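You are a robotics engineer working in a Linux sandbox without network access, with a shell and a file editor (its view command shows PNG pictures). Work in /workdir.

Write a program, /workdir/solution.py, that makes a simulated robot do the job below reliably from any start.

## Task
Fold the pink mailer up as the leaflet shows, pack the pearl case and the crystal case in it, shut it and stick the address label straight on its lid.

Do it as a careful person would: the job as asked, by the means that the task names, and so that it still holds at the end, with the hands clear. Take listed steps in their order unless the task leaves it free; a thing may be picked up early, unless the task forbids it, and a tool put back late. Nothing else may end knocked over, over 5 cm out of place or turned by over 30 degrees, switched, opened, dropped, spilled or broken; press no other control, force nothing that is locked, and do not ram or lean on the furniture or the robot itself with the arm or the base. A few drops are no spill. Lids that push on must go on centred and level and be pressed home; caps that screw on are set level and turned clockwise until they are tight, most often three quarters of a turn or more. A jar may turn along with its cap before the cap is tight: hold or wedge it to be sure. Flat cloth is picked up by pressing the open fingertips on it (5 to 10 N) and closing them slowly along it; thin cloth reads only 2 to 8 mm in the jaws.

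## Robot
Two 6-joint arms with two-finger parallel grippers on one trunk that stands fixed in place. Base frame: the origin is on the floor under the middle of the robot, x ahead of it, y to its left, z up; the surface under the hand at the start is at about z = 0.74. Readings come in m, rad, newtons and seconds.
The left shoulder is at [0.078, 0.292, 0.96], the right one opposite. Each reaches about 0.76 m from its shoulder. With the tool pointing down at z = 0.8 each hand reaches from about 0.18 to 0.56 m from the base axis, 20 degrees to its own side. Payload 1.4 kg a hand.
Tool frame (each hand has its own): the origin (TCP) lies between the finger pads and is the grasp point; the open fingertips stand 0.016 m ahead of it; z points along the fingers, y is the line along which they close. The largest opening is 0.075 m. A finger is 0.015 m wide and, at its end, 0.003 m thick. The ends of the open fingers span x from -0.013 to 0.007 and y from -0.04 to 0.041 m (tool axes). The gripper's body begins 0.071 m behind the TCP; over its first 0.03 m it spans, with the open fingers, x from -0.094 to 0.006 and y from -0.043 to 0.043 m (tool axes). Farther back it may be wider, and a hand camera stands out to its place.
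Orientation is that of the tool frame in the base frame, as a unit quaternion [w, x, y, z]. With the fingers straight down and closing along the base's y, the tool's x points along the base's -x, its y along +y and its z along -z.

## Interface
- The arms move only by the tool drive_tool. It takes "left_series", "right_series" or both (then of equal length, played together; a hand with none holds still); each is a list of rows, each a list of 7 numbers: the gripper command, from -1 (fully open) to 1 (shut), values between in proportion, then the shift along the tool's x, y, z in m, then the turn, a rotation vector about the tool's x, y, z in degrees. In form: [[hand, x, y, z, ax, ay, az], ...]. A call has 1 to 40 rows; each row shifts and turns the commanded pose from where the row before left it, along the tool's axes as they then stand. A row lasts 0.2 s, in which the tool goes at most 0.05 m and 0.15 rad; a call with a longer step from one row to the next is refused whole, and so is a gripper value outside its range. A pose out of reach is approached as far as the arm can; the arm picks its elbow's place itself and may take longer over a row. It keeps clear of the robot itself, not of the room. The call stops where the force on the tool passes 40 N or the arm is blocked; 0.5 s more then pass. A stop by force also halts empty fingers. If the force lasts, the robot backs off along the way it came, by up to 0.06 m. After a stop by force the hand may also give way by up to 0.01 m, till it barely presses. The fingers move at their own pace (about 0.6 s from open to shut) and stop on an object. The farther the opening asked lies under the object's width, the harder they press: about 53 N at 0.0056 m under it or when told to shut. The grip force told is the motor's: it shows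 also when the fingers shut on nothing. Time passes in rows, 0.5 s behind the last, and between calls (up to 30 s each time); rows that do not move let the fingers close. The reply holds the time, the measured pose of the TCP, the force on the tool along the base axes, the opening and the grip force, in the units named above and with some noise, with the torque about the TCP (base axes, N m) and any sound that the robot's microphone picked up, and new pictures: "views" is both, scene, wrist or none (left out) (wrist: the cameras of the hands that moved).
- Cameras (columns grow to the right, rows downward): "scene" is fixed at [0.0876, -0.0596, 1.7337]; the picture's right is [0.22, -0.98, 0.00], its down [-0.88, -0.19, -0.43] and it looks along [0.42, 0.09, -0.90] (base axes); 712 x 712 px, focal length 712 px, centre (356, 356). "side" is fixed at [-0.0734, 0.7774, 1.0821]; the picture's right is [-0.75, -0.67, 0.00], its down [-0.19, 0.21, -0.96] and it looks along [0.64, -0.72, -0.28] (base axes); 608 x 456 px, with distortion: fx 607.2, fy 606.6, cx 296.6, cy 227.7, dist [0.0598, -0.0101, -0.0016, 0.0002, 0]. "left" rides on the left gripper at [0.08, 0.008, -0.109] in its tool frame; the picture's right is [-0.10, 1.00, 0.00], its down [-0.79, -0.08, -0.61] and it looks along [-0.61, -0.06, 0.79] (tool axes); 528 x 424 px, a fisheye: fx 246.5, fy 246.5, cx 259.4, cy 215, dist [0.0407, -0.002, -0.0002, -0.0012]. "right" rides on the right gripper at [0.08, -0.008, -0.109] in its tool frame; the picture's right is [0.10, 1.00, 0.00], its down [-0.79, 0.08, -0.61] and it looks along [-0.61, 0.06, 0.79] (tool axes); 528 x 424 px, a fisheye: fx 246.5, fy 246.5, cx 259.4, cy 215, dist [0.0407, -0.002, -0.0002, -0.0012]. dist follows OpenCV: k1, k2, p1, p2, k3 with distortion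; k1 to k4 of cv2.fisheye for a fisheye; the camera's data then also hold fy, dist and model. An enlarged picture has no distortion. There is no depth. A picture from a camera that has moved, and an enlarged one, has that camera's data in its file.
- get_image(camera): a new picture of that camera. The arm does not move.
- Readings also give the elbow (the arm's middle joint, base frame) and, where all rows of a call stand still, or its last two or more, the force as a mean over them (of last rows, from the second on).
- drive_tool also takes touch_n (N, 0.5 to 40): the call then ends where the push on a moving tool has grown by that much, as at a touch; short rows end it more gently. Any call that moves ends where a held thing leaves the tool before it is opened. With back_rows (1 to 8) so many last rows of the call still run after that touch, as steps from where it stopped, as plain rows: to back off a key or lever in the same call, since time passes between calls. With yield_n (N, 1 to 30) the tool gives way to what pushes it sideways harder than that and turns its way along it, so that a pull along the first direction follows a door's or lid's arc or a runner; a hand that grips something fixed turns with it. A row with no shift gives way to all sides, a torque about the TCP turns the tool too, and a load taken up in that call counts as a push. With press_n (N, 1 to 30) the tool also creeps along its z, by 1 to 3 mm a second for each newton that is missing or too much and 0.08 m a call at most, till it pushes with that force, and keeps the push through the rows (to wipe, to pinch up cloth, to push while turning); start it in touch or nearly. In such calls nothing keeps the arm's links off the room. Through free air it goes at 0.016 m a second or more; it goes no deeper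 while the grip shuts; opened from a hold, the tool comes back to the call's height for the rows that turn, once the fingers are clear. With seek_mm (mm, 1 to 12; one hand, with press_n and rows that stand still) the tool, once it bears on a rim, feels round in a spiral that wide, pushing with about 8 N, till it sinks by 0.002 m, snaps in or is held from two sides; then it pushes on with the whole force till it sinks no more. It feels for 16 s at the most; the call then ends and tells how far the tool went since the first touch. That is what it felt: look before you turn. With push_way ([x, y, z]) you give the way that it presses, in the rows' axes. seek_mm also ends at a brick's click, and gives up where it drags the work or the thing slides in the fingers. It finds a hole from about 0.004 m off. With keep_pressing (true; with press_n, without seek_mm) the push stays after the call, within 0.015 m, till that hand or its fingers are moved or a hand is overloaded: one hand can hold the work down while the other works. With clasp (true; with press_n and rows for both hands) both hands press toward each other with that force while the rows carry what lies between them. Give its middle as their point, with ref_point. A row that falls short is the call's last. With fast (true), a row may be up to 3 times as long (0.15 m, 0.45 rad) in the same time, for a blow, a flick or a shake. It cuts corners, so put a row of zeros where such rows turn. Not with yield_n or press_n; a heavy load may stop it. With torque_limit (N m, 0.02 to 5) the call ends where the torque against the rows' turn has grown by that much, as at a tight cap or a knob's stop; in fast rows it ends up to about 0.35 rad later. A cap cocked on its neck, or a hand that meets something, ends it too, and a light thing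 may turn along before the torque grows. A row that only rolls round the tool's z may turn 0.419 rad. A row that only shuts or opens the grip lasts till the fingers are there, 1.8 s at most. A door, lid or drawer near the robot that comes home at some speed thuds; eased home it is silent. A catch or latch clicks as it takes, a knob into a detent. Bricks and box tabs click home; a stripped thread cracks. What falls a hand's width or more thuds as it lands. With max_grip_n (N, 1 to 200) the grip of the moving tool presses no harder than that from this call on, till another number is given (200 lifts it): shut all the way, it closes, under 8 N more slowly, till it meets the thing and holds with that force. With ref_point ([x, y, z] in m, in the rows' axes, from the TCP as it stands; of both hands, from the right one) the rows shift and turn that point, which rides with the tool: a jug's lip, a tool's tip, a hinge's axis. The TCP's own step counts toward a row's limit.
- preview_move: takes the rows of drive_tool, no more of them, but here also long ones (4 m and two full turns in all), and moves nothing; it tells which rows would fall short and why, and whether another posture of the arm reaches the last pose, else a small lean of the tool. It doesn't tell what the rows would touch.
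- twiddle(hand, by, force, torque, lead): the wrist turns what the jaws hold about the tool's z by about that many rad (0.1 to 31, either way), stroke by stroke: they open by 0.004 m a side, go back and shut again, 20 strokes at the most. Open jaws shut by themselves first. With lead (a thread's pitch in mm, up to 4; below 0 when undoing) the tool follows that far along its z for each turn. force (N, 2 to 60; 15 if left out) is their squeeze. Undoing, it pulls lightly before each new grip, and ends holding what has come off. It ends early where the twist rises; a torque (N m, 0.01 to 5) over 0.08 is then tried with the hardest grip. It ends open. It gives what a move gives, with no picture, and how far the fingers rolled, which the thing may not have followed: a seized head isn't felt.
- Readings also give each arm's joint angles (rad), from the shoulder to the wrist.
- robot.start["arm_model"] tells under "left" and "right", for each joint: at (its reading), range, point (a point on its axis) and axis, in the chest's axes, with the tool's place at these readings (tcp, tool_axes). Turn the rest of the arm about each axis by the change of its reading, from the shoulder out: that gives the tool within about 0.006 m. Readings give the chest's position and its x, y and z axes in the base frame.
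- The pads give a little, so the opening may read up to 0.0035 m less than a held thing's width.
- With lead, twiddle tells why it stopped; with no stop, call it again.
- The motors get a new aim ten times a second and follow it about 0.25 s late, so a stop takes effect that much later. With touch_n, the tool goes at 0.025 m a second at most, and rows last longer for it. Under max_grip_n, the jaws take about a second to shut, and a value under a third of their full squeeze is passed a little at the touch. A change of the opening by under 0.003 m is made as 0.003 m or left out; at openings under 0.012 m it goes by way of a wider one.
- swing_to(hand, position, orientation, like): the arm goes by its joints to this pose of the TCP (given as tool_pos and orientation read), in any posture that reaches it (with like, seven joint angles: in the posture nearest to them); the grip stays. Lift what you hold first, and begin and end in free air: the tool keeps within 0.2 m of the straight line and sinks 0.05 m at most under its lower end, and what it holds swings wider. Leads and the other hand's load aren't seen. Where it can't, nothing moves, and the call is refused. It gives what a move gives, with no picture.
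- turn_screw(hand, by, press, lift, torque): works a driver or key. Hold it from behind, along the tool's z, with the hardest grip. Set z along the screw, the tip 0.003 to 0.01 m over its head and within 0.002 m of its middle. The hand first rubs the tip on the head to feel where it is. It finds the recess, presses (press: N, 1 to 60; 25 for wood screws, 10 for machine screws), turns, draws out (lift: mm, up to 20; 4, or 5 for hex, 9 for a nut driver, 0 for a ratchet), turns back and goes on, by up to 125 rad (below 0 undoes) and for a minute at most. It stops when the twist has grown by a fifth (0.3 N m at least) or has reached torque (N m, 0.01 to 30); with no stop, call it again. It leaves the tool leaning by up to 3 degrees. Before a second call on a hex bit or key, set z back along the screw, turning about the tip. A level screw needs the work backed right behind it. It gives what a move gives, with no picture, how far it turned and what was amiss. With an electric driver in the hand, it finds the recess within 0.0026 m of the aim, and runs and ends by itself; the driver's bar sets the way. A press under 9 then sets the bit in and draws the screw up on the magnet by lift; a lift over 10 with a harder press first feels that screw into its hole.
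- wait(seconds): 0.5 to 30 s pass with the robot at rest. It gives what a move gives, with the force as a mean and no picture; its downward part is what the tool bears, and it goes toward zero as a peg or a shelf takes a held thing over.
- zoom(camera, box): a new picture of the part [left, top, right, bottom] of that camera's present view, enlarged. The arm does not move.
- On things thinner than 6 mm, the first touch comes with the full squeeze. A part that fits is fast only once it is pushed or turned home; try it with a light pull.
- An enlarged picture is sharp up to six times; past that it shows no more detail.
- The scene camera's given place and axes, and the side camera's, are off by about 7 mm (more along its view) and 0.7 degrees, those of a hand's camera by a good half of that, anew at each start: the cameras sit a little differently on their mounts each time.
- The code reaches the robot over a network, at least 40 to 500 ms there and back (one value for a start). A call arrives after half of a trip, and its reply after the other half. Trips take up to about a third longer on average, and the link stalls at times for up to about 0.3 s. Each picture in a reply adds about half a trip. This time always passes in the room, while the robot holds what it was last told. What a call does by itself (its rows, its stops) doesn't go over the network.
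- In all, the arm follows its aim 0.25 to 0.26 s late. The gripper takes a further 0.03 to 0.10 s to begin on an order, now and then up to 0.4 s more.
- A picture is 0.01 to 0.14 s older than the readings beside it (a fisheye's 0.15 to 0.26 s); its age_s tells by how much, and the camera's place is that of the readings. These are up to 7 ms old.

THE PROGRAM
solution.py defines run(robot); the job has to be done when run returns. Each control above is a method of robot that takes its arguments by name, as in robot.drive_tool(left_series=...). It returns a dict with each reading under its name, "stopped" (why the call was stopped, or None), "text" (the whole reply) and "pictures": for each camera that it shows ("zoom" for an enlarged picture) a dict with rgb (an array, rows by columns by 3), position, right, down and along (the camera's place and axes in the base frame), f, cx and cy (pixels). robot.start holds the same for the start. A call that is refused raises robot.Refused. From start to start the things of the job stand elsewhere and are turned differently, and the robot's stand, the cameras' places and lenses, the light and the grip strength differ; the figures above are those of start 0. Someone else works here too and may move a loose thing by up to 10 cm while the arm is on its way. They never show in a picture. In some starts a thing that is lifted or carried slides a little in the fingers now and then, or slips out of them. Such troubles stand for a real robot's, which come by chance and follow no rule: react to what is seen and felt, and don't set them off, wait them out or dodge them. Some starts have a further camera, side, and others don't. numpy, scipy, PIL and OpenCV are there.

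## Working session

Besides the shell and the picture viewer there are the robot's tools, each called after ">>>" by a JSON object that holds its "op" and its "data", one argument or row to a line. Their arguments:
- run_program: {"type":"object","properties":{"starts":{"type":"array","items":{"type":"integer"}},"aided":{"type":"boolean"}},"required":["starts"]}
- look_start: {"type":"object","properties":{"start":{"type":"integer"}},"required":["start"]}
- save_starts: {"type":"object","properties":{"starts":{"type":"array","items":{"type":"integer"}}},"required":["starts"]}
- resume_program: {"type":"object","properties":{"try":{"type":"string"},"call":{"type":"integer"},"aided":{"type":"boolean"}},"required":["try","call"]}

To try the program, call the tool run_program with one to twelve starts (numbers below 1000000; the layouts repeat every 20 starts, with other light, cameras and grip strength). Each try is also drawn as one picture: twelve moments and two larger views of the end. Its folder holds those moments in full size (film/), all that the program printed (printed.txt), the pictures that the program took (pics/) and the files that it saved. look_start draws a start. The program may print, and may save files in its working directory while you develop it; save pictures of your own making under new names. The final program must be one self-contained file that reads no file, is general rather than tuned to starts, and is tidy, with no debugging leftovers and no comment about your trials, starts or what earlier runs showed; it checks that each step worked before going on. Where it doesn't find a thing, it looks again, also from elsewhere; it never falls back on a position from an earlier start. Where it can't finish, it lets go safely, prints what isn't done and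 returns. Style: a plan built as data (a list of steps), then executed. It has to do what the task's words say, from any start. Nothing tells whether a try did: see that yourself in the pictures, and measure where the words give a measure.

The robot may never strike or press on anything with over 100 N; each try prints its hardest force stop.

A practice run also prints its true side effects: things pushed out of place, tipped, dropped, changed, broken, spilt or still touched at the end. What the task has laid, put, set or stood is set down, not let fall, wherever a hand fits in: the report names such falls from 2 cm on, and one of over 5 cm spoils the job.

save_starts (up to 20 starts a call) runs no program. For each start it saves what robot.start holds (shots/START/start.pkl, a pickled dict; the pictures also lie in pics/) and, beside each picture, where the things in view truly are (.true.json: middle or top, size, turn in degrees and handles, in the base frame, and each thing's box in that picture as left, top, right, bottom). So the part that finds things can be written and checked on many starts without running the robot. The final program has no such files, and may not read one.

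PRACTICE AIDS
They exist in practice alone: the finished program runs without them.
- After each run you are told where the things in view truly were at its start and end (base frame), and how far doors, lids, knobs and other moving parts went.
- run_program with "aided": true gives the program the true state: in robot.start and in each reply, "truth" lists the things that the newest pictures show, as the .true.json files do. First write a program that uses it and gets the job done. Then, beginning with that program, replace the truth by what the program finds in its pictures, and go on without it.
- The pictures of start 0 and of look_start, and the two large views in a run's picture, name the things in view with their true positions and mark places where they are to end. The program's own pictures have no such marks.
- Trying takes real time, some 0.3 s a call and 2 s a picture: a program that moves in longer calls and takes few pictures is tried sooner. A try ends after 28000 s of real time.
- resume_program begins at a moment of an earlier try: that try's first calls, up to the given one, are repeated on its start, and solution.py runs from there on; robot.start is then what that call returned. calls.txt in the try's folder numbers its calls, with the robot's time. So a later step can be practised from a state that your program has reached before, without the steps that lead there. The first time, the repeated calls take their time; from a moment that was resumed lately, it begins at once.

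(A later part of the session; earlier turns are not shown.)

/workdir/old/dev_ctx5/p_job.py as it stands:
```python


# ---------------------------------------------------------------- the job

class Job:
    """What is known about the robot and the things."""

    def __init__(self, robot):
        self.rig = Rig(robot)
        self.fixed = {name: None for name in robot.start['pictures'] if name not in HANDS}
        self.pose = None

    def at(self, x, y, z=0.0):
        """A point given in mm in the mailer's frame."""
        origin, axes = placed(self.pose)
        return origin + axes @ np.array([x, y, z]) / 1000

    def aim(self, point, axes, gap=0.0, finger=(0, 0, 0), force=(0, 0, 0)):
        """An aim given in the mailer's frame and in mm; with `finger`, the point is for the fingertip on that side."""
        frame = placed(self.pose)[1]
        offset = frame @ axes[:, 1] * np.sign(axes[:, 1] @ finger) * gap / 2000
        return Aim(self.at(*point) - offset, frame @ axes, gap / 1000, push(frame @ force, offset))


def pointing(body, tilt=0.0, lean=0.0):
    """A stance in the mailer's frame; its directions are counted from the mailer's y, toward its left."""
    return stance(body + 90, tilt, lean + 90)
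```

```bash
cd /workdir/dev; cat p_job.py y_dev.py x_truth.py x_exp.py bld dry dryall
```

```text
# ---------------------------------------------------------------- carrying moves out

AMPLE = 0.014       # more room than this is no better, m
STATIONS = np.array([(x, y, yaw) for x in np.arange(0.27, 0.45, 0.01) for y in np.arange(-0.14, 0.15, 0.02)
                     for yaw in range(-138, -47, 6)])
SPOTS = np.array([(x, y, 0) for x in np.arange(0.25, 0.66, 0.025) for y in np.arange(-0.55, 0.56, 0.025)])
AROUND = np.mgrid[-0.27:0.271:0.005, -0.27:0.271:0.005].reshape(2, -1).T
BEARINGS = [(0, 0, 0), (60, 0, 0), (-70, 0, 0), (0, 20, 180), (0, 15, 90), (-70, 15, 0)]    # body, tilt and lean of a left hand that slides things
FOLLOWING = 0.62    # the share of the fingertips' way that a thing under them follows
DETOURS = [(0, 0, 0), (0, 0, 0.05), (0, 0.08, 0.05), (0, 0, 0.11), (0, 0.1, 0.11), (0.06, 0.1, 0.05), (0, 0.18, 0.06)]


def rehearse(moves, before=()):
    """The fingertip poses that moves lead each hand through, thinned out: tips, axes and gaps."""
    last, kept = dict(before), {}
    for move in moves:
        for i, one in enumerate(move.aims, 1):
            one = last[move.hand] = completed(one, last.get(move.hand, one))
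            poses = kept.setdefault(move.hand, [])
            least = 0.002 if i == len(move.aims) else 0.01
            if all(np.linalg.norm(one.tip - p.tip) + 0.1 * np.linalg.norm(one.axes - p.axes) + abs(one.gap - p.gap) > least for p in poses):
                poses.append(one)
    return {hand: [np.array(column) for column in list(zip(*poses))[:3]] for hand, poses in kept.items()}


def moved(one, pose):
    """An aim of a thing's own frame in the base frame."""
    origin, axes = placed(pose)
    changes = {'tip': lambda v: origin + axes @ v, 'axes': lambda v: axes @ v, 'push': lambda v: np.r_[axes @ v[:3], axes @ v[3:]]}
    return one._replace(**{key: change(getattr(one, key)) for key, change in changes.items() if getattr(one, key) is not None})


class Job:
    """What is known about the things, and the means to move among them."""

    def __init__(self, robot):
        self.rig = Rig(robot)
        self.poses = {}
        self.angles = dict.fromkeys(list(PANELS)[1:], 0.0)
        self.packed = set()
        self.room = None
        self.busy = {}      # the hands that touch something, with their last aims in that thing's frame

    def fingertip(self, hand):
        """Where a hand is in the mailer's frame."""
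        origin, axes = placed(self.poses['mailer'])
        return axes.T @ (self.rig.where(hand)[0] - origin)

    def blocks(self, but=None):
        """The cases that lie on the table."""
        return {name: Block(self.poses[name], size) for name, size in CASES.items() if name != but and name not in self.packed}

    def card(self):
        return cKDTree(in_room(self.poses['mailer'], card_points(self.angles)))

    def lookout(self, hand):
        return Aim(np.array([0.35, np.clip(self.poses['mailer'][1], -0.1, 0.1) + SIGN[hand] * 0.25, 0.94]), DOWN, OPENING)

    def leeway(self, hand, tips, axes, gaps, blocks=(), card=None):
        """By how much (m) each of these poses of a hand is within reach and clear of everything."""
        arm = self.rig.arms[hand]
        postures = arm.read_at(tips, axes)
        balls = hull(tips, axes, gaps)
        clear = np.fmin(self.room.clearance(balls), from_blocks(BEAM[:1], hull(*arm.pose(postures), gaps))) - 0.005
        clear = np.minimum(clear, from_blocks(blocks, balls))
        if card:
            clear = np.minimum(clear, card.query(balls, distance_upper_bound=0.08)[0])
        ends = balls[..., FINGERTIPS, :]
        footing = np.where(ends[..., 2] < TABLE + 0.008, on_map(self.room.top, ends) - 0.006, 1.0)
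        return np.min([(clear - BALLS).min(-1), footing.min(-1), 0.25 * (arm.margin(postures) - 0.04)], 0)

    def slack(self, aims, poses, blocks=(), card=None):
        """The least leeway of rehearsed aims, for each pose of the thing that they are meant for."""
        turns = placed(poses)[1][:, None]
        return np.min([self.leeway(hand, in_room(poses, tips), turns @ axes, gaps, blocks, card).min(1)
                       for hand, (tips, axes, gaps) in aims.items()], 0)

    def perform(self, moves, thing='mailer'):
        for verb, hand, aims, options in (move for move in moves if move.verb != 'spare'):
            for one in aims if verb != 'swing' else ():
                self.busy[hand] = completed(one, self.busy.get(hand, one))
            arguments = [hand, [moved(one, self.poses[thing]) for one in aims]] if hand else []
            getattr(self, verb)(*arguments, **options)

    def swing(self, hand, goals, rest=0, carrying=False):
        """Take the freest of a few ways to the goal."""
        rig, goal, card = self.rig, goals[0], self.card()
        start, blocks = rig.aim[hand], self.blocks(self.carried if carrying else None).values()
        tips, axes = rig.arms[hand].arc(start[:2], goal[:2], 0.04)
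        if np.isnan(tips).any():
            raise Trouble(f'a pose lies out of the {hand} arm\'s reach')
        bump = np.clip(2 * np.sin(np.linspace(0, np.pi, len(tips) + 1)[1:, None]), 0, 1)
        ways = [tips + bump * detour * [1, SIGN[hand], 1] for detour in DETOURS]
        gaps, other = np.full(len(tips), goal.gap), rig.aim[OTHER[hand]]

        def cost(way):
            room = np.minimum(self.leeway(hand, way, axes, gaps, blocks, card), apart(rig.arms, {hand: (way, axes, gaps), OTHER[hand]: other[:3]}))
            return np.sum(np.clip(AMPLE - room, 0, None) ** 2) + 2e-4 * np.abs(way - tips).max()

        way = [Aim(tip, turned, goal.gap, FREE) for tip, turned in zip(min(ways, key=cost), axes)]
        rig.travel({hand: way[(len(way) - 1) % 2::2]}, rest=rest, carrying=carrying)

    def play(self, ways, **options):
        stop = self.rig.play(ways, **options)
        if stop:
            raise Trouble(f'a hand was stopped: {stop}')

    def go(self, hand, aims, settle=False, **options):
        self.play({hand: aims}, **options)
        if settle:
            self.rig.settle(hand)

    def leave(self, hand, aims, **options):
        if aims:
            self.go(hand, aims, **options)
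        del self.busy[hand]
        self.swing(hand, [self.lookout(hand)], rest=2)

    def hold(self, seconds):
        self.rig.note(self.rig.robot.wait(seconds=seconds))

    def held(self, hand, _, width):
        if abs(self.rig.gap(hand) + 0.002 - width) > 0.005:
            raise Trouble('the case is not in the fingers')

    def views(self, points):
        """What the free hands' cameras and the fixed ones show of these points."""
        free = [hand for hand in HANDS if hand not in self.busy]
        for hand in free:
            if np.linalg.norm(self.rig.aim[hand].tip - self.lookout(hand).tip) > 0.05:
                self.swing(hand, [self.lookout(hand)], rest=2)
        return [view for view in [self.rig.see(hand) for hand in free] + [self.rig.see(name, points) for name in self.rig.fixed] if view]

    def look(self, bent=None):
        self.angles.update(bent or {})
        self.track(self.views(in_room(self.poses['mailer'], card_points(self.angles, True))), bent or {})

    # ------------------------------------------------------------ making room for a step

    def lying(self, poses, blocks=()):
        """By how much the mailer, folded as it is, would keep clear of things and on the table at these poses."""
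        points = card_points(self.angles)
        points = in_room(poses, points[np.unique((points / 0.02).round(), axis=0, return_index=True)[1]])
        base = in_room(poses, card_points({}, True)[:4])
        clear = np.minimum(self.room.clearance(points), from_blocks(blocks, points))
        return np.minimum(clear.min(-1) - 0.002, on_map(self.room.top, base).min(-1) + 0.015)

    def rating(self, aims, poses, blocks=()):
        rating = self.lying(poses, blocks)
        fit = rating > min(-0.005, np.median(rating))
        if fit.any():
            rating[fit] = np.minimum(rating[fit], self.slack(aims, poses[fit], blocks))
        return np.where(fit, np.minimum(rating, AMPLE), -1.0)

    def route(self, goal):
        """Poses that lead the mailer to the goal, bulging as far as it takes to pass things by."""
        start, middle = self.poses['mailer'], np.array([[0, 0.043, 0]])
        spin = wrap(goal[2] - start[2])
        ends = in_room(np.array([start, goal]), middle)[:, 0]
        t = np.linspace(0, 1, int(max(abs(spin) / 5, np.linalg.norm(ends[1] - ends[0]) / 0.012)) + 3)[:, None]
        turned = start * UP + t * spin * UP
        straight = turned + ends[0] + t * (ends[1] - ends[0]) - in_room(turned, middle)[:, 0]
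        bulges = np.array([(x, y, 0) for x in np.arange(-0.08, 0.09, 0.02) for y in np.arange(-0.08, 0.09, 0.02)])
        routes = straight + np.sin(np.pi * t) * bulges[:, None]
        cost = (np.clip(0.01 - self.lying(routes), 0, None) ** 2).mean(1) + 2e-4 * np.linalg.norm(bulges, axis=1)
        return routes[cost.argmin()]

    def make_room(self, moves):
        """Shift the mailer, and any case that is in the way, till the moves can be made."""
        aims = rehearse(moves, self.busy)
        for _ in range(16):
            here, blocks = self.poses['mailer'], self.blocks()
            if self.rating(aims, here[None], blocks.values())[0] >= 0:
                return
            poses = np.vstack([STATIONS, here])
            rating = self.rating(aims, poses, blocks.values())
            if not self.busy and rating.max() < 0.6 * AMPLE:
                rating = np.maximum(rating, self.rating(aims, poses) - 0.4 * AMPLE)
            far = np.abs(np.c_[poses[:, :2] - here[:2], poses[:, 1], wrap(poses[:, 2] + 90)]) @ [0.02, 0.02, 0.03, 0.0002]
            goal = poses[np.argmax(rating - far)]
            log('  room', here.round(3), '->', goal.round(3), f'rating {rating[np.argmax(rating - far)] * 1000:.0f}')
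            if self.rating(aims, goal[None])[0] < 0:
                break
            route = self.route(goal)
            swept = np.vstack([in_room(route, card_points(self.angles)).reshape(-1, 3)] + [
                hull(in_room(goal, tips), placed(goal)[1] @ axes, gaps).reshape(-1, 3) for tips, axes, gaps in aims.values()])
            crowding = [name for name, block in blocks.items() if from_blocks([block], swept).min() < 0.012]
            if crowding and not self.busy:
                self.stow(crowding, swept)
            else:
                self.shift(route)
            self.look()
        raise Trouble('there is no room to work on the mailer')

    def shift(self, route):
        """Take the mailer along the route, or along its first part: by its front wall if that stands free."""
        if self.busy:
            return self.tow(route)
        reach = {hand: np.cumprod(self.slack(rehearse(take_front(self, hand)), route) > 0).sum() for hand in HANDS}
        hand, shut = max(reach, key=reach.get), self.angles['lid'] > 45
        if shut or self.angles['front'] < 70 or reach[hand] < 3:
            return self.drag('mailer', route, card_points(self.angles) + CARD / 2 * UP, 0.0545 if shut else CARD)
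        self.perform(take_front(self, hand))
        self.tow(route[:reach[hand]])
        self.perform(release_front(self, hand))

    def tow(self, route):
        """Lead the mailer along the route with the hand that holds it."""
        (hand, grip), = self.busy.items()
        self.go(hand, [moved(grip._replace(push=FREE), pose) for pose in route] + [moved(grip, route[-1])], step=0.008, rest=2)
        self.poses['mailer'] = route[-1]

    def strokes(self, name, route, points, height):
        """For each hand, ways to bear on a thing's level top while it goes along the route: (steps that work, tips, axes)."""
        top = cKDTree(points[np.abs(points[:, 2] - height) < 0.003, :2])
        off = cKDTree(AROUND[top.query(AROUND)[0] > 0.007])
        raised = cKDTree(np.vstack([points[points[:, 2] > height + 0.004], UP]))
        spots = top.data[np.unique((top.data / 0.025).round(), axis=0, return_index=True)[1]]
        way = [np.c_[spots, np.full(len(spots), height)]]
        for a, b in zip(route, route[1:]):
            way.append(way[-1] + (in_room(b, way[-1]) - in_room(a, way[-1])) @ placed(b)[1] * (1 / FOLLOWING - 1))
        tips, (origins, turns) = in_room(route, way), placed(route)
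        gone = np.linalg.norm(tips - tips[0], axis=-1)
        footing = np.minimum(off.query(np.array(way)[..., :2])[0] - 0.014 - 0.1 * gone, 0.12 - gone)
        strokes = {hand: [] for hand in HANDS}
        for hand, (body, tilt, lean) in [(hand, bearing) for hand in HANDS for bearing in BEARINGS]:
            axes = stance(SIGN[hand] * body, tilt, SIGN[hand] * lean)
            ends = tips + 0.005 * np.sin(np.radians(tilt)) * UP
            balls = (hull(ends, axes, 0.014) - origins[:, None, None]) @ turns[:, None]
            rooms = [self.leeway(hand, ends + over * UP, np.broadcast_to(axes, ends.shape + (3,)), 0.014, self.blocks(name).values())
                     for over in (0, 0.07)] + [footing, (raised.query(balls, distance_upper_bound=0.06)[0] - BALLS).min(-1) - 0.004]
            steps = np.cumprod(np.min(rooms, 0) > 0, 0).sum(0)
            strokes[hand] += [(count, ends[:, i], axes) for i, count in enumerate(steps) if count > 2]
        return strokes

    def drag(self, name, route, points, height):
        """Slide a thing along the first part of the route under the fingertips: of both hands if they can, for one cannot turn it."""
        strokes = self.strokes(name, route, points, height)
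        teams = [(0.01 * one[0], {hand: one}) for hand in HANDS for one in strokes[hand]]
        teams += [(min(a[0], b[0]) + 25 * min(np.linalg.norm(a[1][0] - b[1][0]), 0.24), {'left': a, 'right': b})
                  for a in strokes['left'] for b in strokes['right'] if a[1][0, 1] > b[1][0, 1] + 0.09]
        for _, team in sorted(teams, key=lambda team: -team[0]):
            count = min(steps for steps, _, _ in team.values())
            poses = {hand: (tips[:count], np.array([axes] * count), 0.014) for hand, (_, tips, axes) in team.items()}
            if len(team) == 1 or apart(self.rig.arms, poses).min() > 0.02:
                break
        else:
            raise Trouble(f'no hand can slide the {name}')
        log('  drag', name, count, 'of', len(route), [(h, t[0].round(2), a[0][:, 0].round(1)) for h, (t, a, _) in poses.items()])

        def over(hand, i, height, force=0, pull=0, rows=1):
            tips, axes, gap = poses[hand]
            return Aim(tips[i] + height * UP, axes[i], gap, push(pull * unit(tips[i] - tips[i - 1]) - force * UP), rows)

        for hand in team:
            self.swing(hand, [over(hand, 0, 0.07)])
        self.busy.update(dict.fromkeys(team))
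        self.play({h: [over(h, 0, 0.005), over(h, 0, 0, rows=2), over(h, 0, 0, 5.5)] for h in team}, rest=1)
        self.play({h: [over(h, i, 0, 5.5, 3.3) for i in range(1, count)] for h in team}, step=0.012, rest=2)
        self.poses[name] = route[count - 1]
< truncated lines 263-331 >
...  job.look()
        if name in job.packed:
            return
    raise Trouble(f'the {name} is not in the mailer')


# ---------------------------------------------------------------- the plan

def bend(job, wanted, moves, *arguments):
    """Make the moves, again if need be, till the creases are seen at the wanted angles: {crease: (least, usual, most)}."""
    for attempt in range(5):
        if all(least <= job.angles[name] <= most for name, (least, _, most) in wanted.items()):
            return
        if attempt < 4:
            job.make_room(moves(job, *arguments))
            job.perform(moves(job, *arguments))
            job.look({name: usual for name, (_, usual, _) in wanted.items()})
    raise Trouble('the card does not stay at the wanted angle')


def locked(hand):
    return {f'{hand} outer': (86, 90, 95), f'{hand} top': (80, 90, 100), f'{hand} inner': (80, 90, 100), 'back': (80, 89.4, 95)}


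def measure(job):
    job.poses['mailer'] = calibrate(job.rig)


PLAN = [('measure the arms against the mailer', measure),
        ('look round', lambda job: job.survey()),
        *[(f'loosen the {h} inner wall', bend, {f'{h} inner': (13, 19, 180)}, flip, h, f'{h} inner', 0, 0, 50) for h in HANDS],
        *[step for h in HANDS for step in (
            (f'lift the {h} back ear', bend, {f'{h} back ear': (6.5, 10, 180)}, flip, h, f'{h} back ear', 72, 0, 33),
            (f'fold the {h} back ear', bend, {f'{h} back ear': (88, 98, 125)}, sweep, h, f'{h} back ear', 74, 0, 25, 163,
             (-SIDE[h] * 45, -20), pointing(0, 15, SIDE[h] * 90), 1.2))],
        ('lift the front wall', bend, {'front': (6, 9, 180)}, flip, 'left', 'front', -60, -90, 32),
        ('raise the front wall', bend, {'front': (80, 87, 95)}, sweep, 'left', 'front', -60, -90, 12, 146, (50, 12), pointing(0, 20, -90), 2.5),
        *[(f'fold the {h} front ear', bend, {f'{h} front ear': (86, 98, 135)}, fold_front_ear, h) for h in HANDS[::-1]],
        ('lift the back wall', bend, {'back': (22, 32, 95)}, lift_back),
        ('lock the left side wall', bend, locked('left'), lock_left),
        ('lock the right side wall', bend, locked('right'), lock_right),
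        ('pack the crystal case', pack, 'crystal case', 30),
        ('pack the pearl case', pack, 'pearl case', -30),
        *[(f'fold the {h} wing', bend, {f'{h} wing': (83, 91, 100)}, fold_wing, h) for h in HANDS[::-1]],
        ('fold the tuck flap', bend, {'tuck': (52, 62, 130)}, fold_tuck),
        ('shut the lid', bend, {'lid': (85, 90, 95)}, shut)]

# ================================================================ dev harness
import pickle, os, traceback, sys, base64, zlib, time
np.set_printoptions(precision=4,suppress=True,linewidth=220)
_LOG=[None]; _P=[None]; DRY=globals().get('DRY'); VERB=[1]
def log(*a):
    if _LOG[0] is None: _LOG[0]=open('log.txt','a')
    print(f'[{_P[0].n if _P[0] else 0}]',*a,file=_LOG[0],flush=True)
def pname(n): return n.replace('pink mailer ','').replace(' wall top',' top').replace(' wall','').replace('lid wing','wing').replace(' flap','').replace('pink ','')
class Proxy:
    def __init__(s,r,n=0): s.r=r; s.n=n; s.start=r.start; s.Refused=r.Refused; s.T={}; s.seen={}; s.eat(r.start)
    def eat(s,rep):
        for t in rep.get('truth',[]): s.T[pname(t['name'])]=t; s.seen[pname(t['name'])]=s.n
    def __getattr__(s,k):
        f=getattr(s.r,k)
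        def g(**kw):
            s.n+=1; rep=f(**kw); s.eat(rep)
            extra=[l for l in rep['text'].split('\n') if l and not l.startswith(('left_','right_','time','chest','left joints','right joints','stops so far'))]
            if k=='drive_tool' and (extra or rep['stopped']): log('  !!',str(extra)[:200])
            return rep
        return g
def short(n): return ''.join(w[0] for w in n.split()) if n!='tuck' else 'tk'
def tpose(n): t=_P[0].T[n]; return np.array([*t['centre'][:2],t['yaw']],float)
def tang(since): return {n:t['now'] for n,t in _P[0].T.items() if 'now' in t and _P[0].seen[n]>=since}
def fa(A): return ' '.join(f'{short(n)}={a:.0f}' for n,a in sorted(A.items()) if abs(a)>1.5)
def both(job,tag=''):
    if 'mailer' not in job.poses: return
    o,a=placed(job.poses['mailer']); m=_P[0].T.get('mailer'); out=[]; f=lambda v,n=0:','.join(f'{x:.{n}f}' for x in v)
    for h in [h for h in job.busy if job.busy[h]]:
        p,R=job.rig.where(h); out.append(f"{h[0].upper()} {f(a.T@(p-o)*1000)} e {f(a.T@(p-job.rig.aim[h].tip)*1000)} F {f(a.T@job.rig.force(h),1)} g{job.rig.gap(h)*1000:.0f}")
    ap=apart(job.rig.arms,{h:job.rig.aim[h][:3] for h in HANDS})
    log('    .',tag,' | '.join(out),f'apart {ap*1000:.0f}' if ap<0.03 else '','|',m and f"box {f(a.T@(np.array(m['centre'])-o)*1000)} {wrap(m['yaw']-job.poses['mailer'][2]):.0f} t{m['tilt']}",fa(tang(_P[0].n-1)))
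_go=Job.go
def go_(s,h,aims,**k):
    try: _go(s,h,aims,**k)
    finally: both(s,h[0])
Job.go=go_
_see=Rig.see
def see_(s,name,*a,**k):
    v=_see(s,name,*a,**k)
    if v: v.call=_P[0].n; v.name=name
    return v
Rig.see=see_
def meta(v): return {k:x for k,x in v.__dict__.items() if k in('position','axes','focal','centre','model','dist','size','call','name')}
def record(kind,job,views,**more):
    A=tang(min([v.call for v in views]+[_P[0].n]))
    pickle.dump(dict(kind=kind,views=[meta(v) for v in views],pose=job.poses['mailer'],angles=dict(job.angles),tangles=A,truth={n:t for n,t in _P[0].T.items() if 'now' not in t},busy=list(job.busy),step=STEP[0],**more),open('looks.pkl','ab')); return A
def truth_track(s,views,bent):
    if DRY: return
    for n in bent:
        if n not in tang(min(v.call for v in views)): s.rig.see('scene',in_room(tpose('mailer'),[on_panel(n,COVERS[n].mean(0),s.angles|{n:a})/1000 for a in (0,bent[n])]),12)
    A=record('look',s,views,bent=bent); s.angles.update(A); e=tpose('mailer')-s.poses['mailer']; s.poses['mailer']=tpose('mailer')
    for n in CASES: s.poses[n]=tpose(n)
    log('  look',s.poses['mailer'].round(3),f'off {e[0]*1000:.0f},{e[1]*1000:.0f},{wrap(e[2]):.0f}',fa({n:s.angles[n] for n in bent}),'unseen '+str([n for n in bent if n not in A]) if any(n not in A for n in bent) else '')
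def truth_survey(s):
    rig=s.rig; views=[rig.see(h) for h in HANDS]+[rig.see(n) for n in rig.lenses if n not in HANDS]
    rig.travel({h:rig.direct(h,s.lookout(h)) for h in HANDS},rest=3); views+=[rig.see(h) for h in HANDS]
    record('survey',s,views); l=tpose('address label')
    s.room=Room(views,s.poses['mailer'],Block(l+0.0428*heading(l[2]+90),(0.12,0.118,0.075))); s.poses['label']=l
    for n in CASES: s.poses[n]=tpose(n)
def dump(job,i):
    r=job.rig.robot; job.rig.robot=None
    d=job.__dict__|{'busy':{h:tuple(a) for h,a in job.busy.items()},'room':job.room and {k:(tuple(v) if k=='feeder' else (v*1000).clip(-120,120).round().astype(np.int8)) for k,v in job.room.__dict__.items()},'rig':job.rig.__dict__|{'arms':{h:a.__dict__ for h,a in job.rig.arms.items()},'aim':{h:tuple(a) for h,a in job.rig.aim.items()},'lenses':{k:v.__dict__|{'rgb':None} for k,v in job.rig.lenses.items()}}}
    pickle.dump((d,i,r.n,r.T),open(f'ck_{i:02d}.pkl','wb')); job.rig.robot=r
def make(cls,d): o=cls.__new__(cls); o.__dict__.update(d); return o
def restore(d,robot):
    job=make(Job,d); job.rig=make(Rig,d['rig']); job.rig.arms={h:make(Arm,a) for h,a in d['rig']['arms'].items()}; job.rig.robot=robot
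    job.rig.aim={h:Aim(*a) for h,a in job.rig.aim.items()}; job.busy={h:Aim(*a) for h,a in job.busy.items()}; job.rig.lenses={k:make(View,v) for k,v in job.rig.lenses.items()}
    job.room=d['room'] and make(Room,{k:(Block(*v) if k=='feeder' else v/1000.) for k,v in d['room'].items()}); return job
STEP=[0]
def run(robot):
    first=0
    if RESUME:
        d,first,n,T=pickle.loads(zlib.decompress(base64.b64decode(RESUME))); _P[0]=robot=Proxy(robot,n); robot.seen=dict.fromkeys(T,0)|robot.seen; robot.T=T|robot.T; job=restore(d,robot)
    else:
        _P[0]=robot=Proxy(robot); job=Job(robot)
    try:
        for i,(name,fn,*args) in enumerate(PLAN):
            if i<first: continue
            if i>=STOP: break
            STEP[0]=i; log('=== step',i,name,f'cpu {time.process_time():.0f}'); fn(job,*args); dump(job,i+1)
        log('END OK')
    except Exception:
        t=traceback.format_exc().split('\n'); log('Traceback',' < '.join(l.strip()[18:].split(', ',1)[-1] for l in t[::-1] if l.startswith('  File'))[:190],t[-2])
Job.track=truth_track; Job.survey=truth_survey
def exp(job):
    rig=job.rig
    def trial(tag,presses,delta,N,mu,step=0.008):
        start=job.poses['mailer']; route=np.linspace(start,start+delta,4)
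        T={h:[moved(p,q) for q in route] for h,p in presses.items()}
        over=lambda one,z,F=NONE,rows=1: one._replace(tip=one.tip+z*UP,push=push(F),rows=rows)
        for h in T:
            if np.linalg.norm(rig.aim[h].tip-T[h][0].tip)>0.08: job.swing(h,[over(T[h][0],0.075)])
        rig.play({h:[over(t[0],0.005),over(t[0],0,rows=2),over(t[0],0,-N*UP)] for h,t in T.items()},rest=1)
        p0={h:rig.where(h) for h in T}
        rig.play({h:[over(o,0,mu*N*unit(t[-1].tip-t[0].tip)*(np.linalg.norm(t[-1].tip-t[0].tip)>0.005)-N*UP) for o in t] for h,t in T.items()},step=step,swing=0.12,rest=2)
        s=' | '.join(f"{((rig.where(h)[0]-p0[h][0])*1000).round()} want {((T[h][-1].tip-T[h][0].tip)*1000).round()} F {rig.force(h).round(1)}" for h in T)
        rig.play({h:[over(t[-1],0,-0.6*N*UP),over(t[-1],0),over(t[-1],0.03)] for h,t in T.items()},rest=1); rig.see('scene')
        job.poses['mailer']=tpose('mailer'); d=job.poses['mailer']-start
        log(tag,N,mu,'box',(d*[1000,1000,1]).round(),s)
    P=lambda x,y,gap=66,lean=0,body=0: aim((x,y,1.6+6*np.sin(np.radians(lean))),pointing(body,lean,body+180),gap)
    for N,mu,sg,step in((4,.5,1,.03),(4,.5,-1,.03),(2,.3,1,.03),(2,.3,-1,.03)): trial('one',{'left':P(0,0)},np.array([.06*sg,0,0]),N,mu,step)
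    for sg in (1,-1): trial('oneY',{'left':P(0,0)},np.array([0,.06*sg,0]),4,.5,.03)
    job.swing('left',[job.lookout('left')])
    for d,g,l in(((.06,0,0),0,10),((0,0,-30),0,10),((0,0,30),0,10),((-.05,0,0),14,0),((0,0,-30),14,0),((0,0,30),14,0)): trial('two',{'left':P(-122,0,g,l),'right':P(122,0,g,l)},np.array(d),5,.5,.03)
    job.swing('left',[job.lookout('left')])
    for d in ((.04,0,0),(0,.04,0),(0,0,20)):
        job.perform([swing('right', ear_grip(0, 0, 26, height=50)),go('right', ear_grip(0, 0, 26), rest=1),go('right', ear_grip(0, 0, 0), rest=3, max_grip_n=200)])
        start=job.poses['mailer']; job.tow(np.linspace(start,start+d,6))
        job.perform([go('right',ear_grip(0, 0, 26,rows=3),ear_grip(0, 0, 26, height=50))]); rig.see('scene'); job.poses['mailer']=tpose('mailer')
        log('tow',d,((job.poses['mailer']-start)*[1000,1000,1]).round())
PLAN[8:]=[('exp',exp)]
#!/usr/bin/env python3
"""bld [-r RUN STEP] [-s STOP] extra.py ... : build dev solution from parts ([a-x]_*.py) + extras; prints the resume call"""
import sys,glob,os,pickle,base64,zlib,py_compile,re
os.chdir('/workdir/dev'); a=sys.argv[1:]; res='None'; stop=99
while a and a[0] in('-r','-s'):
    if a[0]=='-r':
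        run=glob.glob('/workdir/runs/'+a[1]+'*')[0]; raw=open(f'{run}/ck_{int(a[2]):02d}.pkl','rb').read(); res=repr(base64.b64encode(zlib.compress(raw)).decode())
        print('resume: try',os.path.basename(run),'call',pickle.loads(raw)[2]); a=a[3:]
    else: stop=int(a[1]); a=a[2:]
parts=[f for f in sorted(glob.glob('[a-s]_*.py'))]
src=''.join(open(f).read() for f in parts+['y_dev.py']+a)+f'\nSTOP={stop}\nRESUME={res}\n'
compile(src,'solution.py','exec'); open('/workdir/solution.py','w').write(src); print('built',len(src))
#!/usr/bin/env python3
"""dry [-v] layouts..: run solution.py against a mock robot that tracks perfectly (log in /tmp/dryN/log.txt)"""
import sys,os,pickle,copy,json,glob,numpy as np,zlib,base64,time
from scipy.spatial.transform import Rotation as Ro
class M:
    class Refused(Exception): pass
    def __init__(s):
        s.start=dict(S); s.r={k:v for k,v in S.items() if k!='pictures'}; s.width=None
        if G['RESUME']: s.r.update(pickle.loads(zlib.decompress(base64.b64decode(G['RESUME'])))[0]['rig']['reading'])
        else: s.start['truth']=[t for f in glob.glob(f'/workdir/shots/{L}/pics/*.true.json') for t in json.load(open(f))['things']]
    def rep(s,**k): return dict(s.r,text='',stopped=None,**k)
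    def drive_tool(s,**k):
        for h in('left','right'):
            if h+'_series' not in k: continue
            w,x,y,z=s.r[h+'_orientation']; R=Ro.from_quat([x,y,z,w]).as_matrix(); p=np.array(s.r[h+'_tool_pos'])
            assert len(k[h+'_series'])<=40
            for row in k[h+'_series']:
                assert np.linalg.norm(row[1:4])<=0.05 and np.linalg.norm(row[4:])<=8.59,row
                p=p+R@row[1:4]; R=R@Ro.from_rotvec(row[4:],degrees=True).as_matrix()
            x,y,z,w=Ro.from_matrix(R).as_quat(); s.r[h+'_orientation']=[w,x,y,z]; s.r[h+'_tool_pos']=list(p); s.r[h+'_finger_gap']=(1-row[0])*0.0375
        return s.rep(pictures={})
    def get_image(s,camera): return s.rep(pictures={camera:S['pictures'][camera]})
    def zoom(s,camera,box): return s.rep(pictures={'zoom':S['pictures'][camera]})
    def swing_to(s,hand,position,orientation,like=None): s.r[hand+'_orientation']=orientation; s.r[hand+'_tool_pos']=position; return s.rep()
    def wait(s,seconds): return s.rep()
    def preview_move(s,**k): return s.rep()
def survey(job):
    g=type('g',(),G); job.poses['mailer']=g.tpose('mailer'); l=g.tpose('address label'); job.poses['label']=l
    for n in g.CASES: job.poses[n]=g.tpose(n)
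    job.room=g.Room(list(job.rig.lenses.values()),job.poses['mailer'],g.Block(l+0.0428*g.heading(l[2]+90),(0.12,0.118,0.075)))
    for a in job.rig.arms.values(): a.lean=g.rot([0,g.TRUNK_PITCH,0])
    job.rig.travel({h:job.rig.direct(h,job.lookout(h)) for h in g.HANDS})
src=open('/workdir/solution.py').read()
for L in [int(a) for a in sys.argv[1:] if a!='-v'] or [15]:
    os.makedirs(f'/tmp/dry{L}',exist_ok=True); os.chdir(f'/tmp/dry{L}'); os.system('rm -f ./*')
    G={'__name__':'sol','DRY':True}; exec(compile(src,'solution.py','exec'),G); S=pickle.load(open(f'/workdir/shots/{L}/start.pkl','rb'))
    G['PLAN'][:2]=[('m',lambda j:0),('s',survey)]; G['Job'].held=lambda *a,**k:0; G['Job'].track=lambda *a,**k:0; G['Job'].glance=lambda *a,**k:0; t0=time.time()
    G['run'](M()); t=open('log.txt').read(); out=[]
    for l in t.split('\n'):
        w=l.split()
        if '=== step' in l: st=w[3]
        elif '  room ' in l: p=np.array(l.split('->')[1].split('rating')[0].strip(' []').split(),float); out.append(f'{st}:{p[0]*100:.0f},{p[1]*100:.0f},{p[2]:.0f}r{w[-1]}')
        elif '  drag ' in l and 'case' in l: out.append('F'+w[2][0])
        elif '  stow ' in l: out.append('S'+w[2][0])
    print(L,' '.join(out),f'{time.time()-t0:.0f}s',t[t.index('Traceback'):][:300].strip() if 'Traceback' in t else 'ok')
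#!/bin/bash
(./dry 0 1 2 3 4 5 6 7 8 9 > /tmp/a.txt 2>&1 &  ./dry 10 11 12 13 14 15 16 17 18 19 > /tmp/b.txt 2>&1; wait); cat /tmp/a.txt /tmp/b.txt | sed 's/Traceback.*in run//' | cut -c1-260
```

```bash
cd /workdir/dev; sed -n 255,340p p_job.py; cat g_room.py e_card.py
```

```text
            return Aim(tips[i] + height * UP, axes[i], gap, push(pull * unit(tips[i] - tips[i - 1]) - force * UP), rows)

        for hand in team:
            self.swing(hand, [over(hand, 0, 0.07)])
        self.busy.update(dict.fromkeys(team))
        self.play({h: [over(h, 0, 0.005), over(h, 0, 0, rows=2), over(h, 0, 0, 5.5)] for h in team}, rest=1)
        self.play({h: [over(h, i, 0, 5.5, 3.3) for i in range(1, count)] for h in team}, step=0.012, rest=2)
        self.poses[name] = route[count - 1]
        self.play({h: [over(h, -1, 0, 3), over(h, -1, 0), over(h, -1, 0.07)] for h in team})
        for hand in team:
            self.leave(hand, [])

    # ------------------------------------------------------------ moving the cases

    def ways_to_take(self, name, candidates):
        """Those of the grips by which the case can be taken, each with its leeway."""
        pose, blocks, card = self.poses[name][None], self.blocks(name).values(), self.card()
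        rated = [(self.slack(rehearse(take(grip, 2)), pose, blocks, card)[0], grip) for grip in candidates]
        return [(min(room, AMPLE), grip) for room, grip in rated if room > 0]

    def carry(self, name, grip, goal, floor=0, height=30):
        self.carried = name
        self.perform(take(grip), name)
        self.poses[name] = goal
        self.perform(put(grip, floor, height), name)

    def stow(self, names, swept):
        """Set one of these cases down well away from the swept points, where it will be easy to pack."""
        away = cKDTree(swept[swept[:, 2] < TABLE + 0.06, :2]).query(SPOTS[:, :2])[0]
        for name in names:
            blocks, free = self.blocks(name).values(), self.bare(name)
            merit = np.minimum(away, 0.14) - 0.15 * np.linalg.norm(SPOTS[:, :2] - self.poses[name][:2], axis=1)
            spots = SPOTS[np.argsort(-np.where((free > 0.055) & (away > 0.055), merit, -1))[:30]]
            goals = (spots[:, None] + np.arange(0, 180, 20)[:, None] * UP).reshape(-1, 3)
            handy = np.max([self.slack(rehearse(take(grip)), goals, blocks) for grip in grips(name, [PACKING_LEAN])], 0)
            for _, grip in sorted(self.ways_to_take(name, grips(name, (20, 35, 5, 50, -15), True)), key=lambda way: -way[0]):
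                both = np.concatenate([goals, goals + 180 * UP])
                room = np.minimum(self.slack(rehearse(put(grip)), both, blocks), np.tile(handy, 2))
                if room.max() > 0.005:
                    goal = both[np.argmax(np.minimum(room, AMPLE) - 0.0003 * np.tile(np.arange(len(goals)) // 9, 2))]
                    log('  stow', name, self.poses[name].round(3), grip, goal.round(3))
                    return self.carry(name, grip, goal)
        self.fetch(names[0])

    def bare(self, name):
        """How much bare table there is round each spot, if this case is not counted."""
        places = SPOTS + TABLE * UP
        return np.min([on_map(self.room.top, places), self.room.clearance(places), from_blocks(self.blocks(name).values(), places) - 0.02], 0)

    def fetch(self, name):
        """Slide a case that no hand can take to the nearest spot where one can."""
        start, blocks, card = self.poses[name], self.blocks(name).values(), self.card()
        goals = SPOTS[(self.bare(name) > 0.045) & (card.query(SPOTS + TABLE * UP)[0] > 0.05)] + start * UP
        room = np.max([self.slack(rehearse(take(grip, 2)), goals, blocks, card) for grip in grips(name, (35, 5))], 0)
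        goal = goals[np.argmax(np.minimum(room, AMPLE) - 0.15 * np.linalg.norm(goals - start, axis=1))]
        length, width, height = CASES[name]
        top = AROUND[(np.abs(AROUND) < [length / 2, width / 2]).all(1)]
        self.drag(name, np.linspace(start, goal, 12), np.c_[top, np.full(len(top), height)], height)


def pack(job, name, place):
    """Take a case and set it down on the tray's floor, `place` mm right of the middle."""
    def in_tray(grip):
        return np.r_[in_room(job.poses['mailer'], [(place / 1000, 0.004, 0)])[0, :2], job.poses['mailer'][2] + 90 - grip.body]

    for _ in range(4):
        job.make_room([go('left', *[aim((place, 4, z), pointing(0, PACKING_LEAN, 180), 55) for z in (7, CARRY)])])
        ways = [(min(room, job.slack(rehearse(put(grip, 1.6, CARRY)), in_tray(grip)[None])[0]), grip)
                for room, grip in job.ways_to_take(name, grips(name, [PACKING_LEAN]))]
        log('  pack', name, ways)
        if not ways or max(ways)[0] < 0:
            job.stow([name], job.card().data)
        else:
            grip = max(ways)[1]
            job.carry(name, grip, in_tray(grip), 1.6, CARRY)
            job.packed.add(name)
        job.look()
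        if name in job.packed:
            return
    raise Trouble(f'the {name} is not in the mailer')


# ---------------------------------------------------------------- the plan

def bend(job, wanted, moves, *arguments):
    """Make the moves, again if need be, till the creases are seen at the wanted angles: {crease: (least, usual, most)}."""


# ---------------------------------------------------------------- the room that the hands have

Block = namedtuple('Block', 'pose size foot', defaults=(0.0,))
BEAM = [Block((0.085, 0, 0), (0.17, 0.86, 0.085), 0.06), Block((0.0, 0, 0), (0.18, 0.3, 0.6))] + [
    Block((0.078, y, 0), (0.09, 0.1, 0.15), 0.14) for y in (-0.292, 0.292)]
HULL = np.array(  # balls that fill the hand: x, y, z from the fingertips' middle, radius (mm), and which finger they ride on
    [(85, 0, -134, 20, 0), (40, 0, -138, 9, 0), (-43, 0, -125, 30, 0), (-43, 0, -190, 34, 0)]
    + [(x, side * 35, z, 15, 0) for side in (-1, 1) for x, z in ((-3, -98), (-44, -98), (-84, -93))]
    + [(x, side * y, z, r, side) for side in (-1, 1) for x, y, z, r in (
        (1, 1, -4, 5), (1, 3, -24, 7), (-20, 3, -24, 6), (-2, 7, -48, 11), (-44, 7, -52, 10), (-4, 14, -76, 15), (-82, 14, -78, 16))], float)
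BALLS = HULL[:, 3] / 1000
FINGERTIPS = HULL[:, 2] > -10
LEAN_BACK = 0.4     # how far things that stand on the table give way per m of height; the leaflet leans back by more


def hull(tips, axes, gaps):
    """The middles of the hand's balls."""
    local = HULL[:, :3] / 1000 + np.asarray(gaps)[..., None, None] / 2 * HULL[:, 4:] * Y
    return tips[..., None, :] + local @ np.swapaxes(axes, -1, -2)


def apart(arms, poses):
    """How far the two hands and wrists are from each other at these poses: {hand: (tips, axes, gaps)}."""
    balls = []
    for hand, (tips, axes, gaps) in poses.items():
        (_, _, joint, wrist, _), _ = arms[hand].chain(arms[hand].posture(tips, axes))
        motor = unit(np.cross(wrist - joint, np.cross(UP, wrist - arms[hand].foot)))
        balls.append(np.concatenate([hull(tips, axes, gaps), np.stack([joint, wrist, wrist + 0.07 * motor], -2)], -2))
    radii = np.r_[BALLS, 0.038, 0.036, 0.036]
    gaps = np.linalg.norm(balls[0][..., None, :] - balls[1][..., None, :, :], axis=-1) - radii[:, None] - radii
    return np.nan_to_num(gaps, nan=1.0).min((-1, -2))


def from_blocks(blocks, points):
    """How far points are from the nearest of these upright blocks; negative inside."""
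    least = np.full(points.shape[:-1], 1.0)
    for pose, size, foot in blocks:
        origin, axes = placed(pose)
        out = np.abs((points - origin) @ axes - (foot + size[2] / 2) * UP) - np.array(size) / 2
        least = np.minimum(least, np.linalg.norm(np.maximum(out, 0), axis=-1) + np.minimum(out.max(-1), 0))
    return least


def depth_in(mask):
    """How far each cell of the map lies inside the mask; negative outside."""
    return (distance_transform_edt(mask) - distance_transform_edt(~mask)) * CELL


def on_map(chart, points):
    return map_coordinates(chart, np.moveaxis(points[..., :2] - GRID[0, 0, :2], -1, 0) / CELL, order=1, mode='nearest')


def disc(radius):
    return cv2.getStructuringElement(cv2.MORPH_ELLIPSE, (2 * int(radius / CELL) + 1,) * 2)


class Room:
    """A map of the bare table top, and the things on it that must not be touched."""

    def __init__(self, views, mailer, feeder):
        self.feeder = feeder
        bare = np.any([view.from_above(view.colours.wood) > 0.5 for view in views], 0).astype(np.uint8)
        bare = cv2.morphologyEx(bare, cv2.MORPH_OPEN, disc(0.005))
        corners = (in_room(mailer, np.c_[OUTLINE, 0 * OUTLINE[:, 0]]) - GRID[0, 0])[:, 1::-1] / CELL
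        blank = cv2.fillPoly(np.zeros_like(bare), [corners.round().astype(np.int32)], 1)
        _, parts = cv2.connectedComponents(bare | cv2.dilate(blank, disc(0.005)) | (from_blocks([feeder], GRID) < 0.02))
        top = cv2.morphologyEx((parts == parts[blank > 0][0]).astype(np.uint8), cv2.MORPH_CLOSE, disc(0.045)) > 0
        self.top = depth_in(top)
        self.open = depth_in(top | (GRID[..., 0] < 0.3))

    def clearance(self, points):
        """How far points are from the feeder, from the robot's body and from whatever else stands on the table."""
        return np.minimum(from_blocks(BEAM + [self.feeder], points), on_map(self.open, points) + LEAN_BACK * (points[..., 2] - TABLE))


# ---------------------------------------------------------------- the mailer as hinged panels

def cut_panels():
    """Each panel's parent, a point on its crease, the way it runs from there when flat, and its outline (mm)."""
    def band(half, near, far):
        return [(-half, near), (half, near), (half, far), (-half, far)]

    def both(half):
        return [tuple(p) for p in mirrored(half) * 1000]

    panels = {'base': (None, (0, 0), (0, 0), band(92, -52.4, 52.4)),
              'front': ('base', (0, -52.4), (0, -1), both(NOTCH + [(89.4, -106.3), (89.4, -52.4)])),
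              'back': ('base', (0, 52.4), (0, 1), band(89.4, 52.4, 106.4)),
              'lid': ('back', (0, 106.4), (0, 1), band(82.4, 106.4, 207.3)),
              'tuck': ('lid', (0, 207.3), (0, 1), both(TUCK))}
    parts = [('front ear', 'front', 89.4, [(x, -y) for x, y in EAR]), ('back ear', 'back', 89.4, EAR),
             ('wing', 'lid', 82.4, WING), ('outer', 'base', 92, [(92, -53), (146.6, -53), (146.6, 53), (92, 53)]),
             ('top', 'outer', 146.6, [(146.6, -49.7), (152.4, -49.7), (152.4, 49.7), (146.6, 49.7)]),
             ('inner', 'top', 152.4, [(152.4, -49.7), (204.7, -46.6), (204.7, 46.6), (152.4, 49.7)])]
    for side, way in (('left', -1), ('right', 1)):
        for name, parent, crease, outline in parts:
            panels[f'{side} {name}'] = (parent if parent in panels else f'{side} {parent}', (way * crease, 0), (way, 0),
                                        [(way * x, y) for x, y in outline])
    return panels


PANELS = cut_panels()
PIVOT = 0.8     # height of the creases' axes over the table, mm


def fold(angles):
    """Turn and shift (mm) that take each panel from the flat blank to its place at these crease angles."""
    moves = {'base': (np.eye(3), np.zeros(3))}
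    for name, (parent, crease, way, _) in list(PANELS.items())[1:]:
        spin, point = turn(np.cross([*way, 0], UP), angles.get(name, 0.0)), np.array([*crease, PIVOT])
        axes, shift = moves[parent]
        moves[name] = (axes @ spin, axes @ (point - spin @ point) + shift)
    return moves


def on_panel(name, point, angles):
    """Where a point of the flat blank (mm) lies when it is folded."""
    axes, shift = fold(angles)[name]
    return axes @ point + shift


def cover_panels(step=9.0):
    """Points all over each panel of the flat blank (mm)."""
    covers = {}
    for name, (_, _, _, outline) in PANELS.items():
        outline = np.array(outline, np.float32)
        lines = [np.linspace(a, b, int((b - a) / step) + 2) for a, b in zip(outline.min(0), outline.max(0))]
        points = [p for p in np.stack(np.meshgrid(*lines), -1).reshape(-1, 2) if cv2.pointPolygonTest(outline, p.tolist(), True) > -0.1]
        covers[name] = np.array([(*p, PIVOT) for p in points + list(outline)])
    return covers


COVERS = cover_panels()


def card_points(angles, outline=False):
    """Points on the folded card, or only its panels' corners, in the mailer's frame (m)."""
    parts = {name: COVERS[name][-len(PANELS[name][3]):] if outline else COVERS[name] for name in PANELS}
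    return np.vstack([parts[name] @ axes.T + shift for name, (axes, shift) in fold(angles).items()]) / 1000
```

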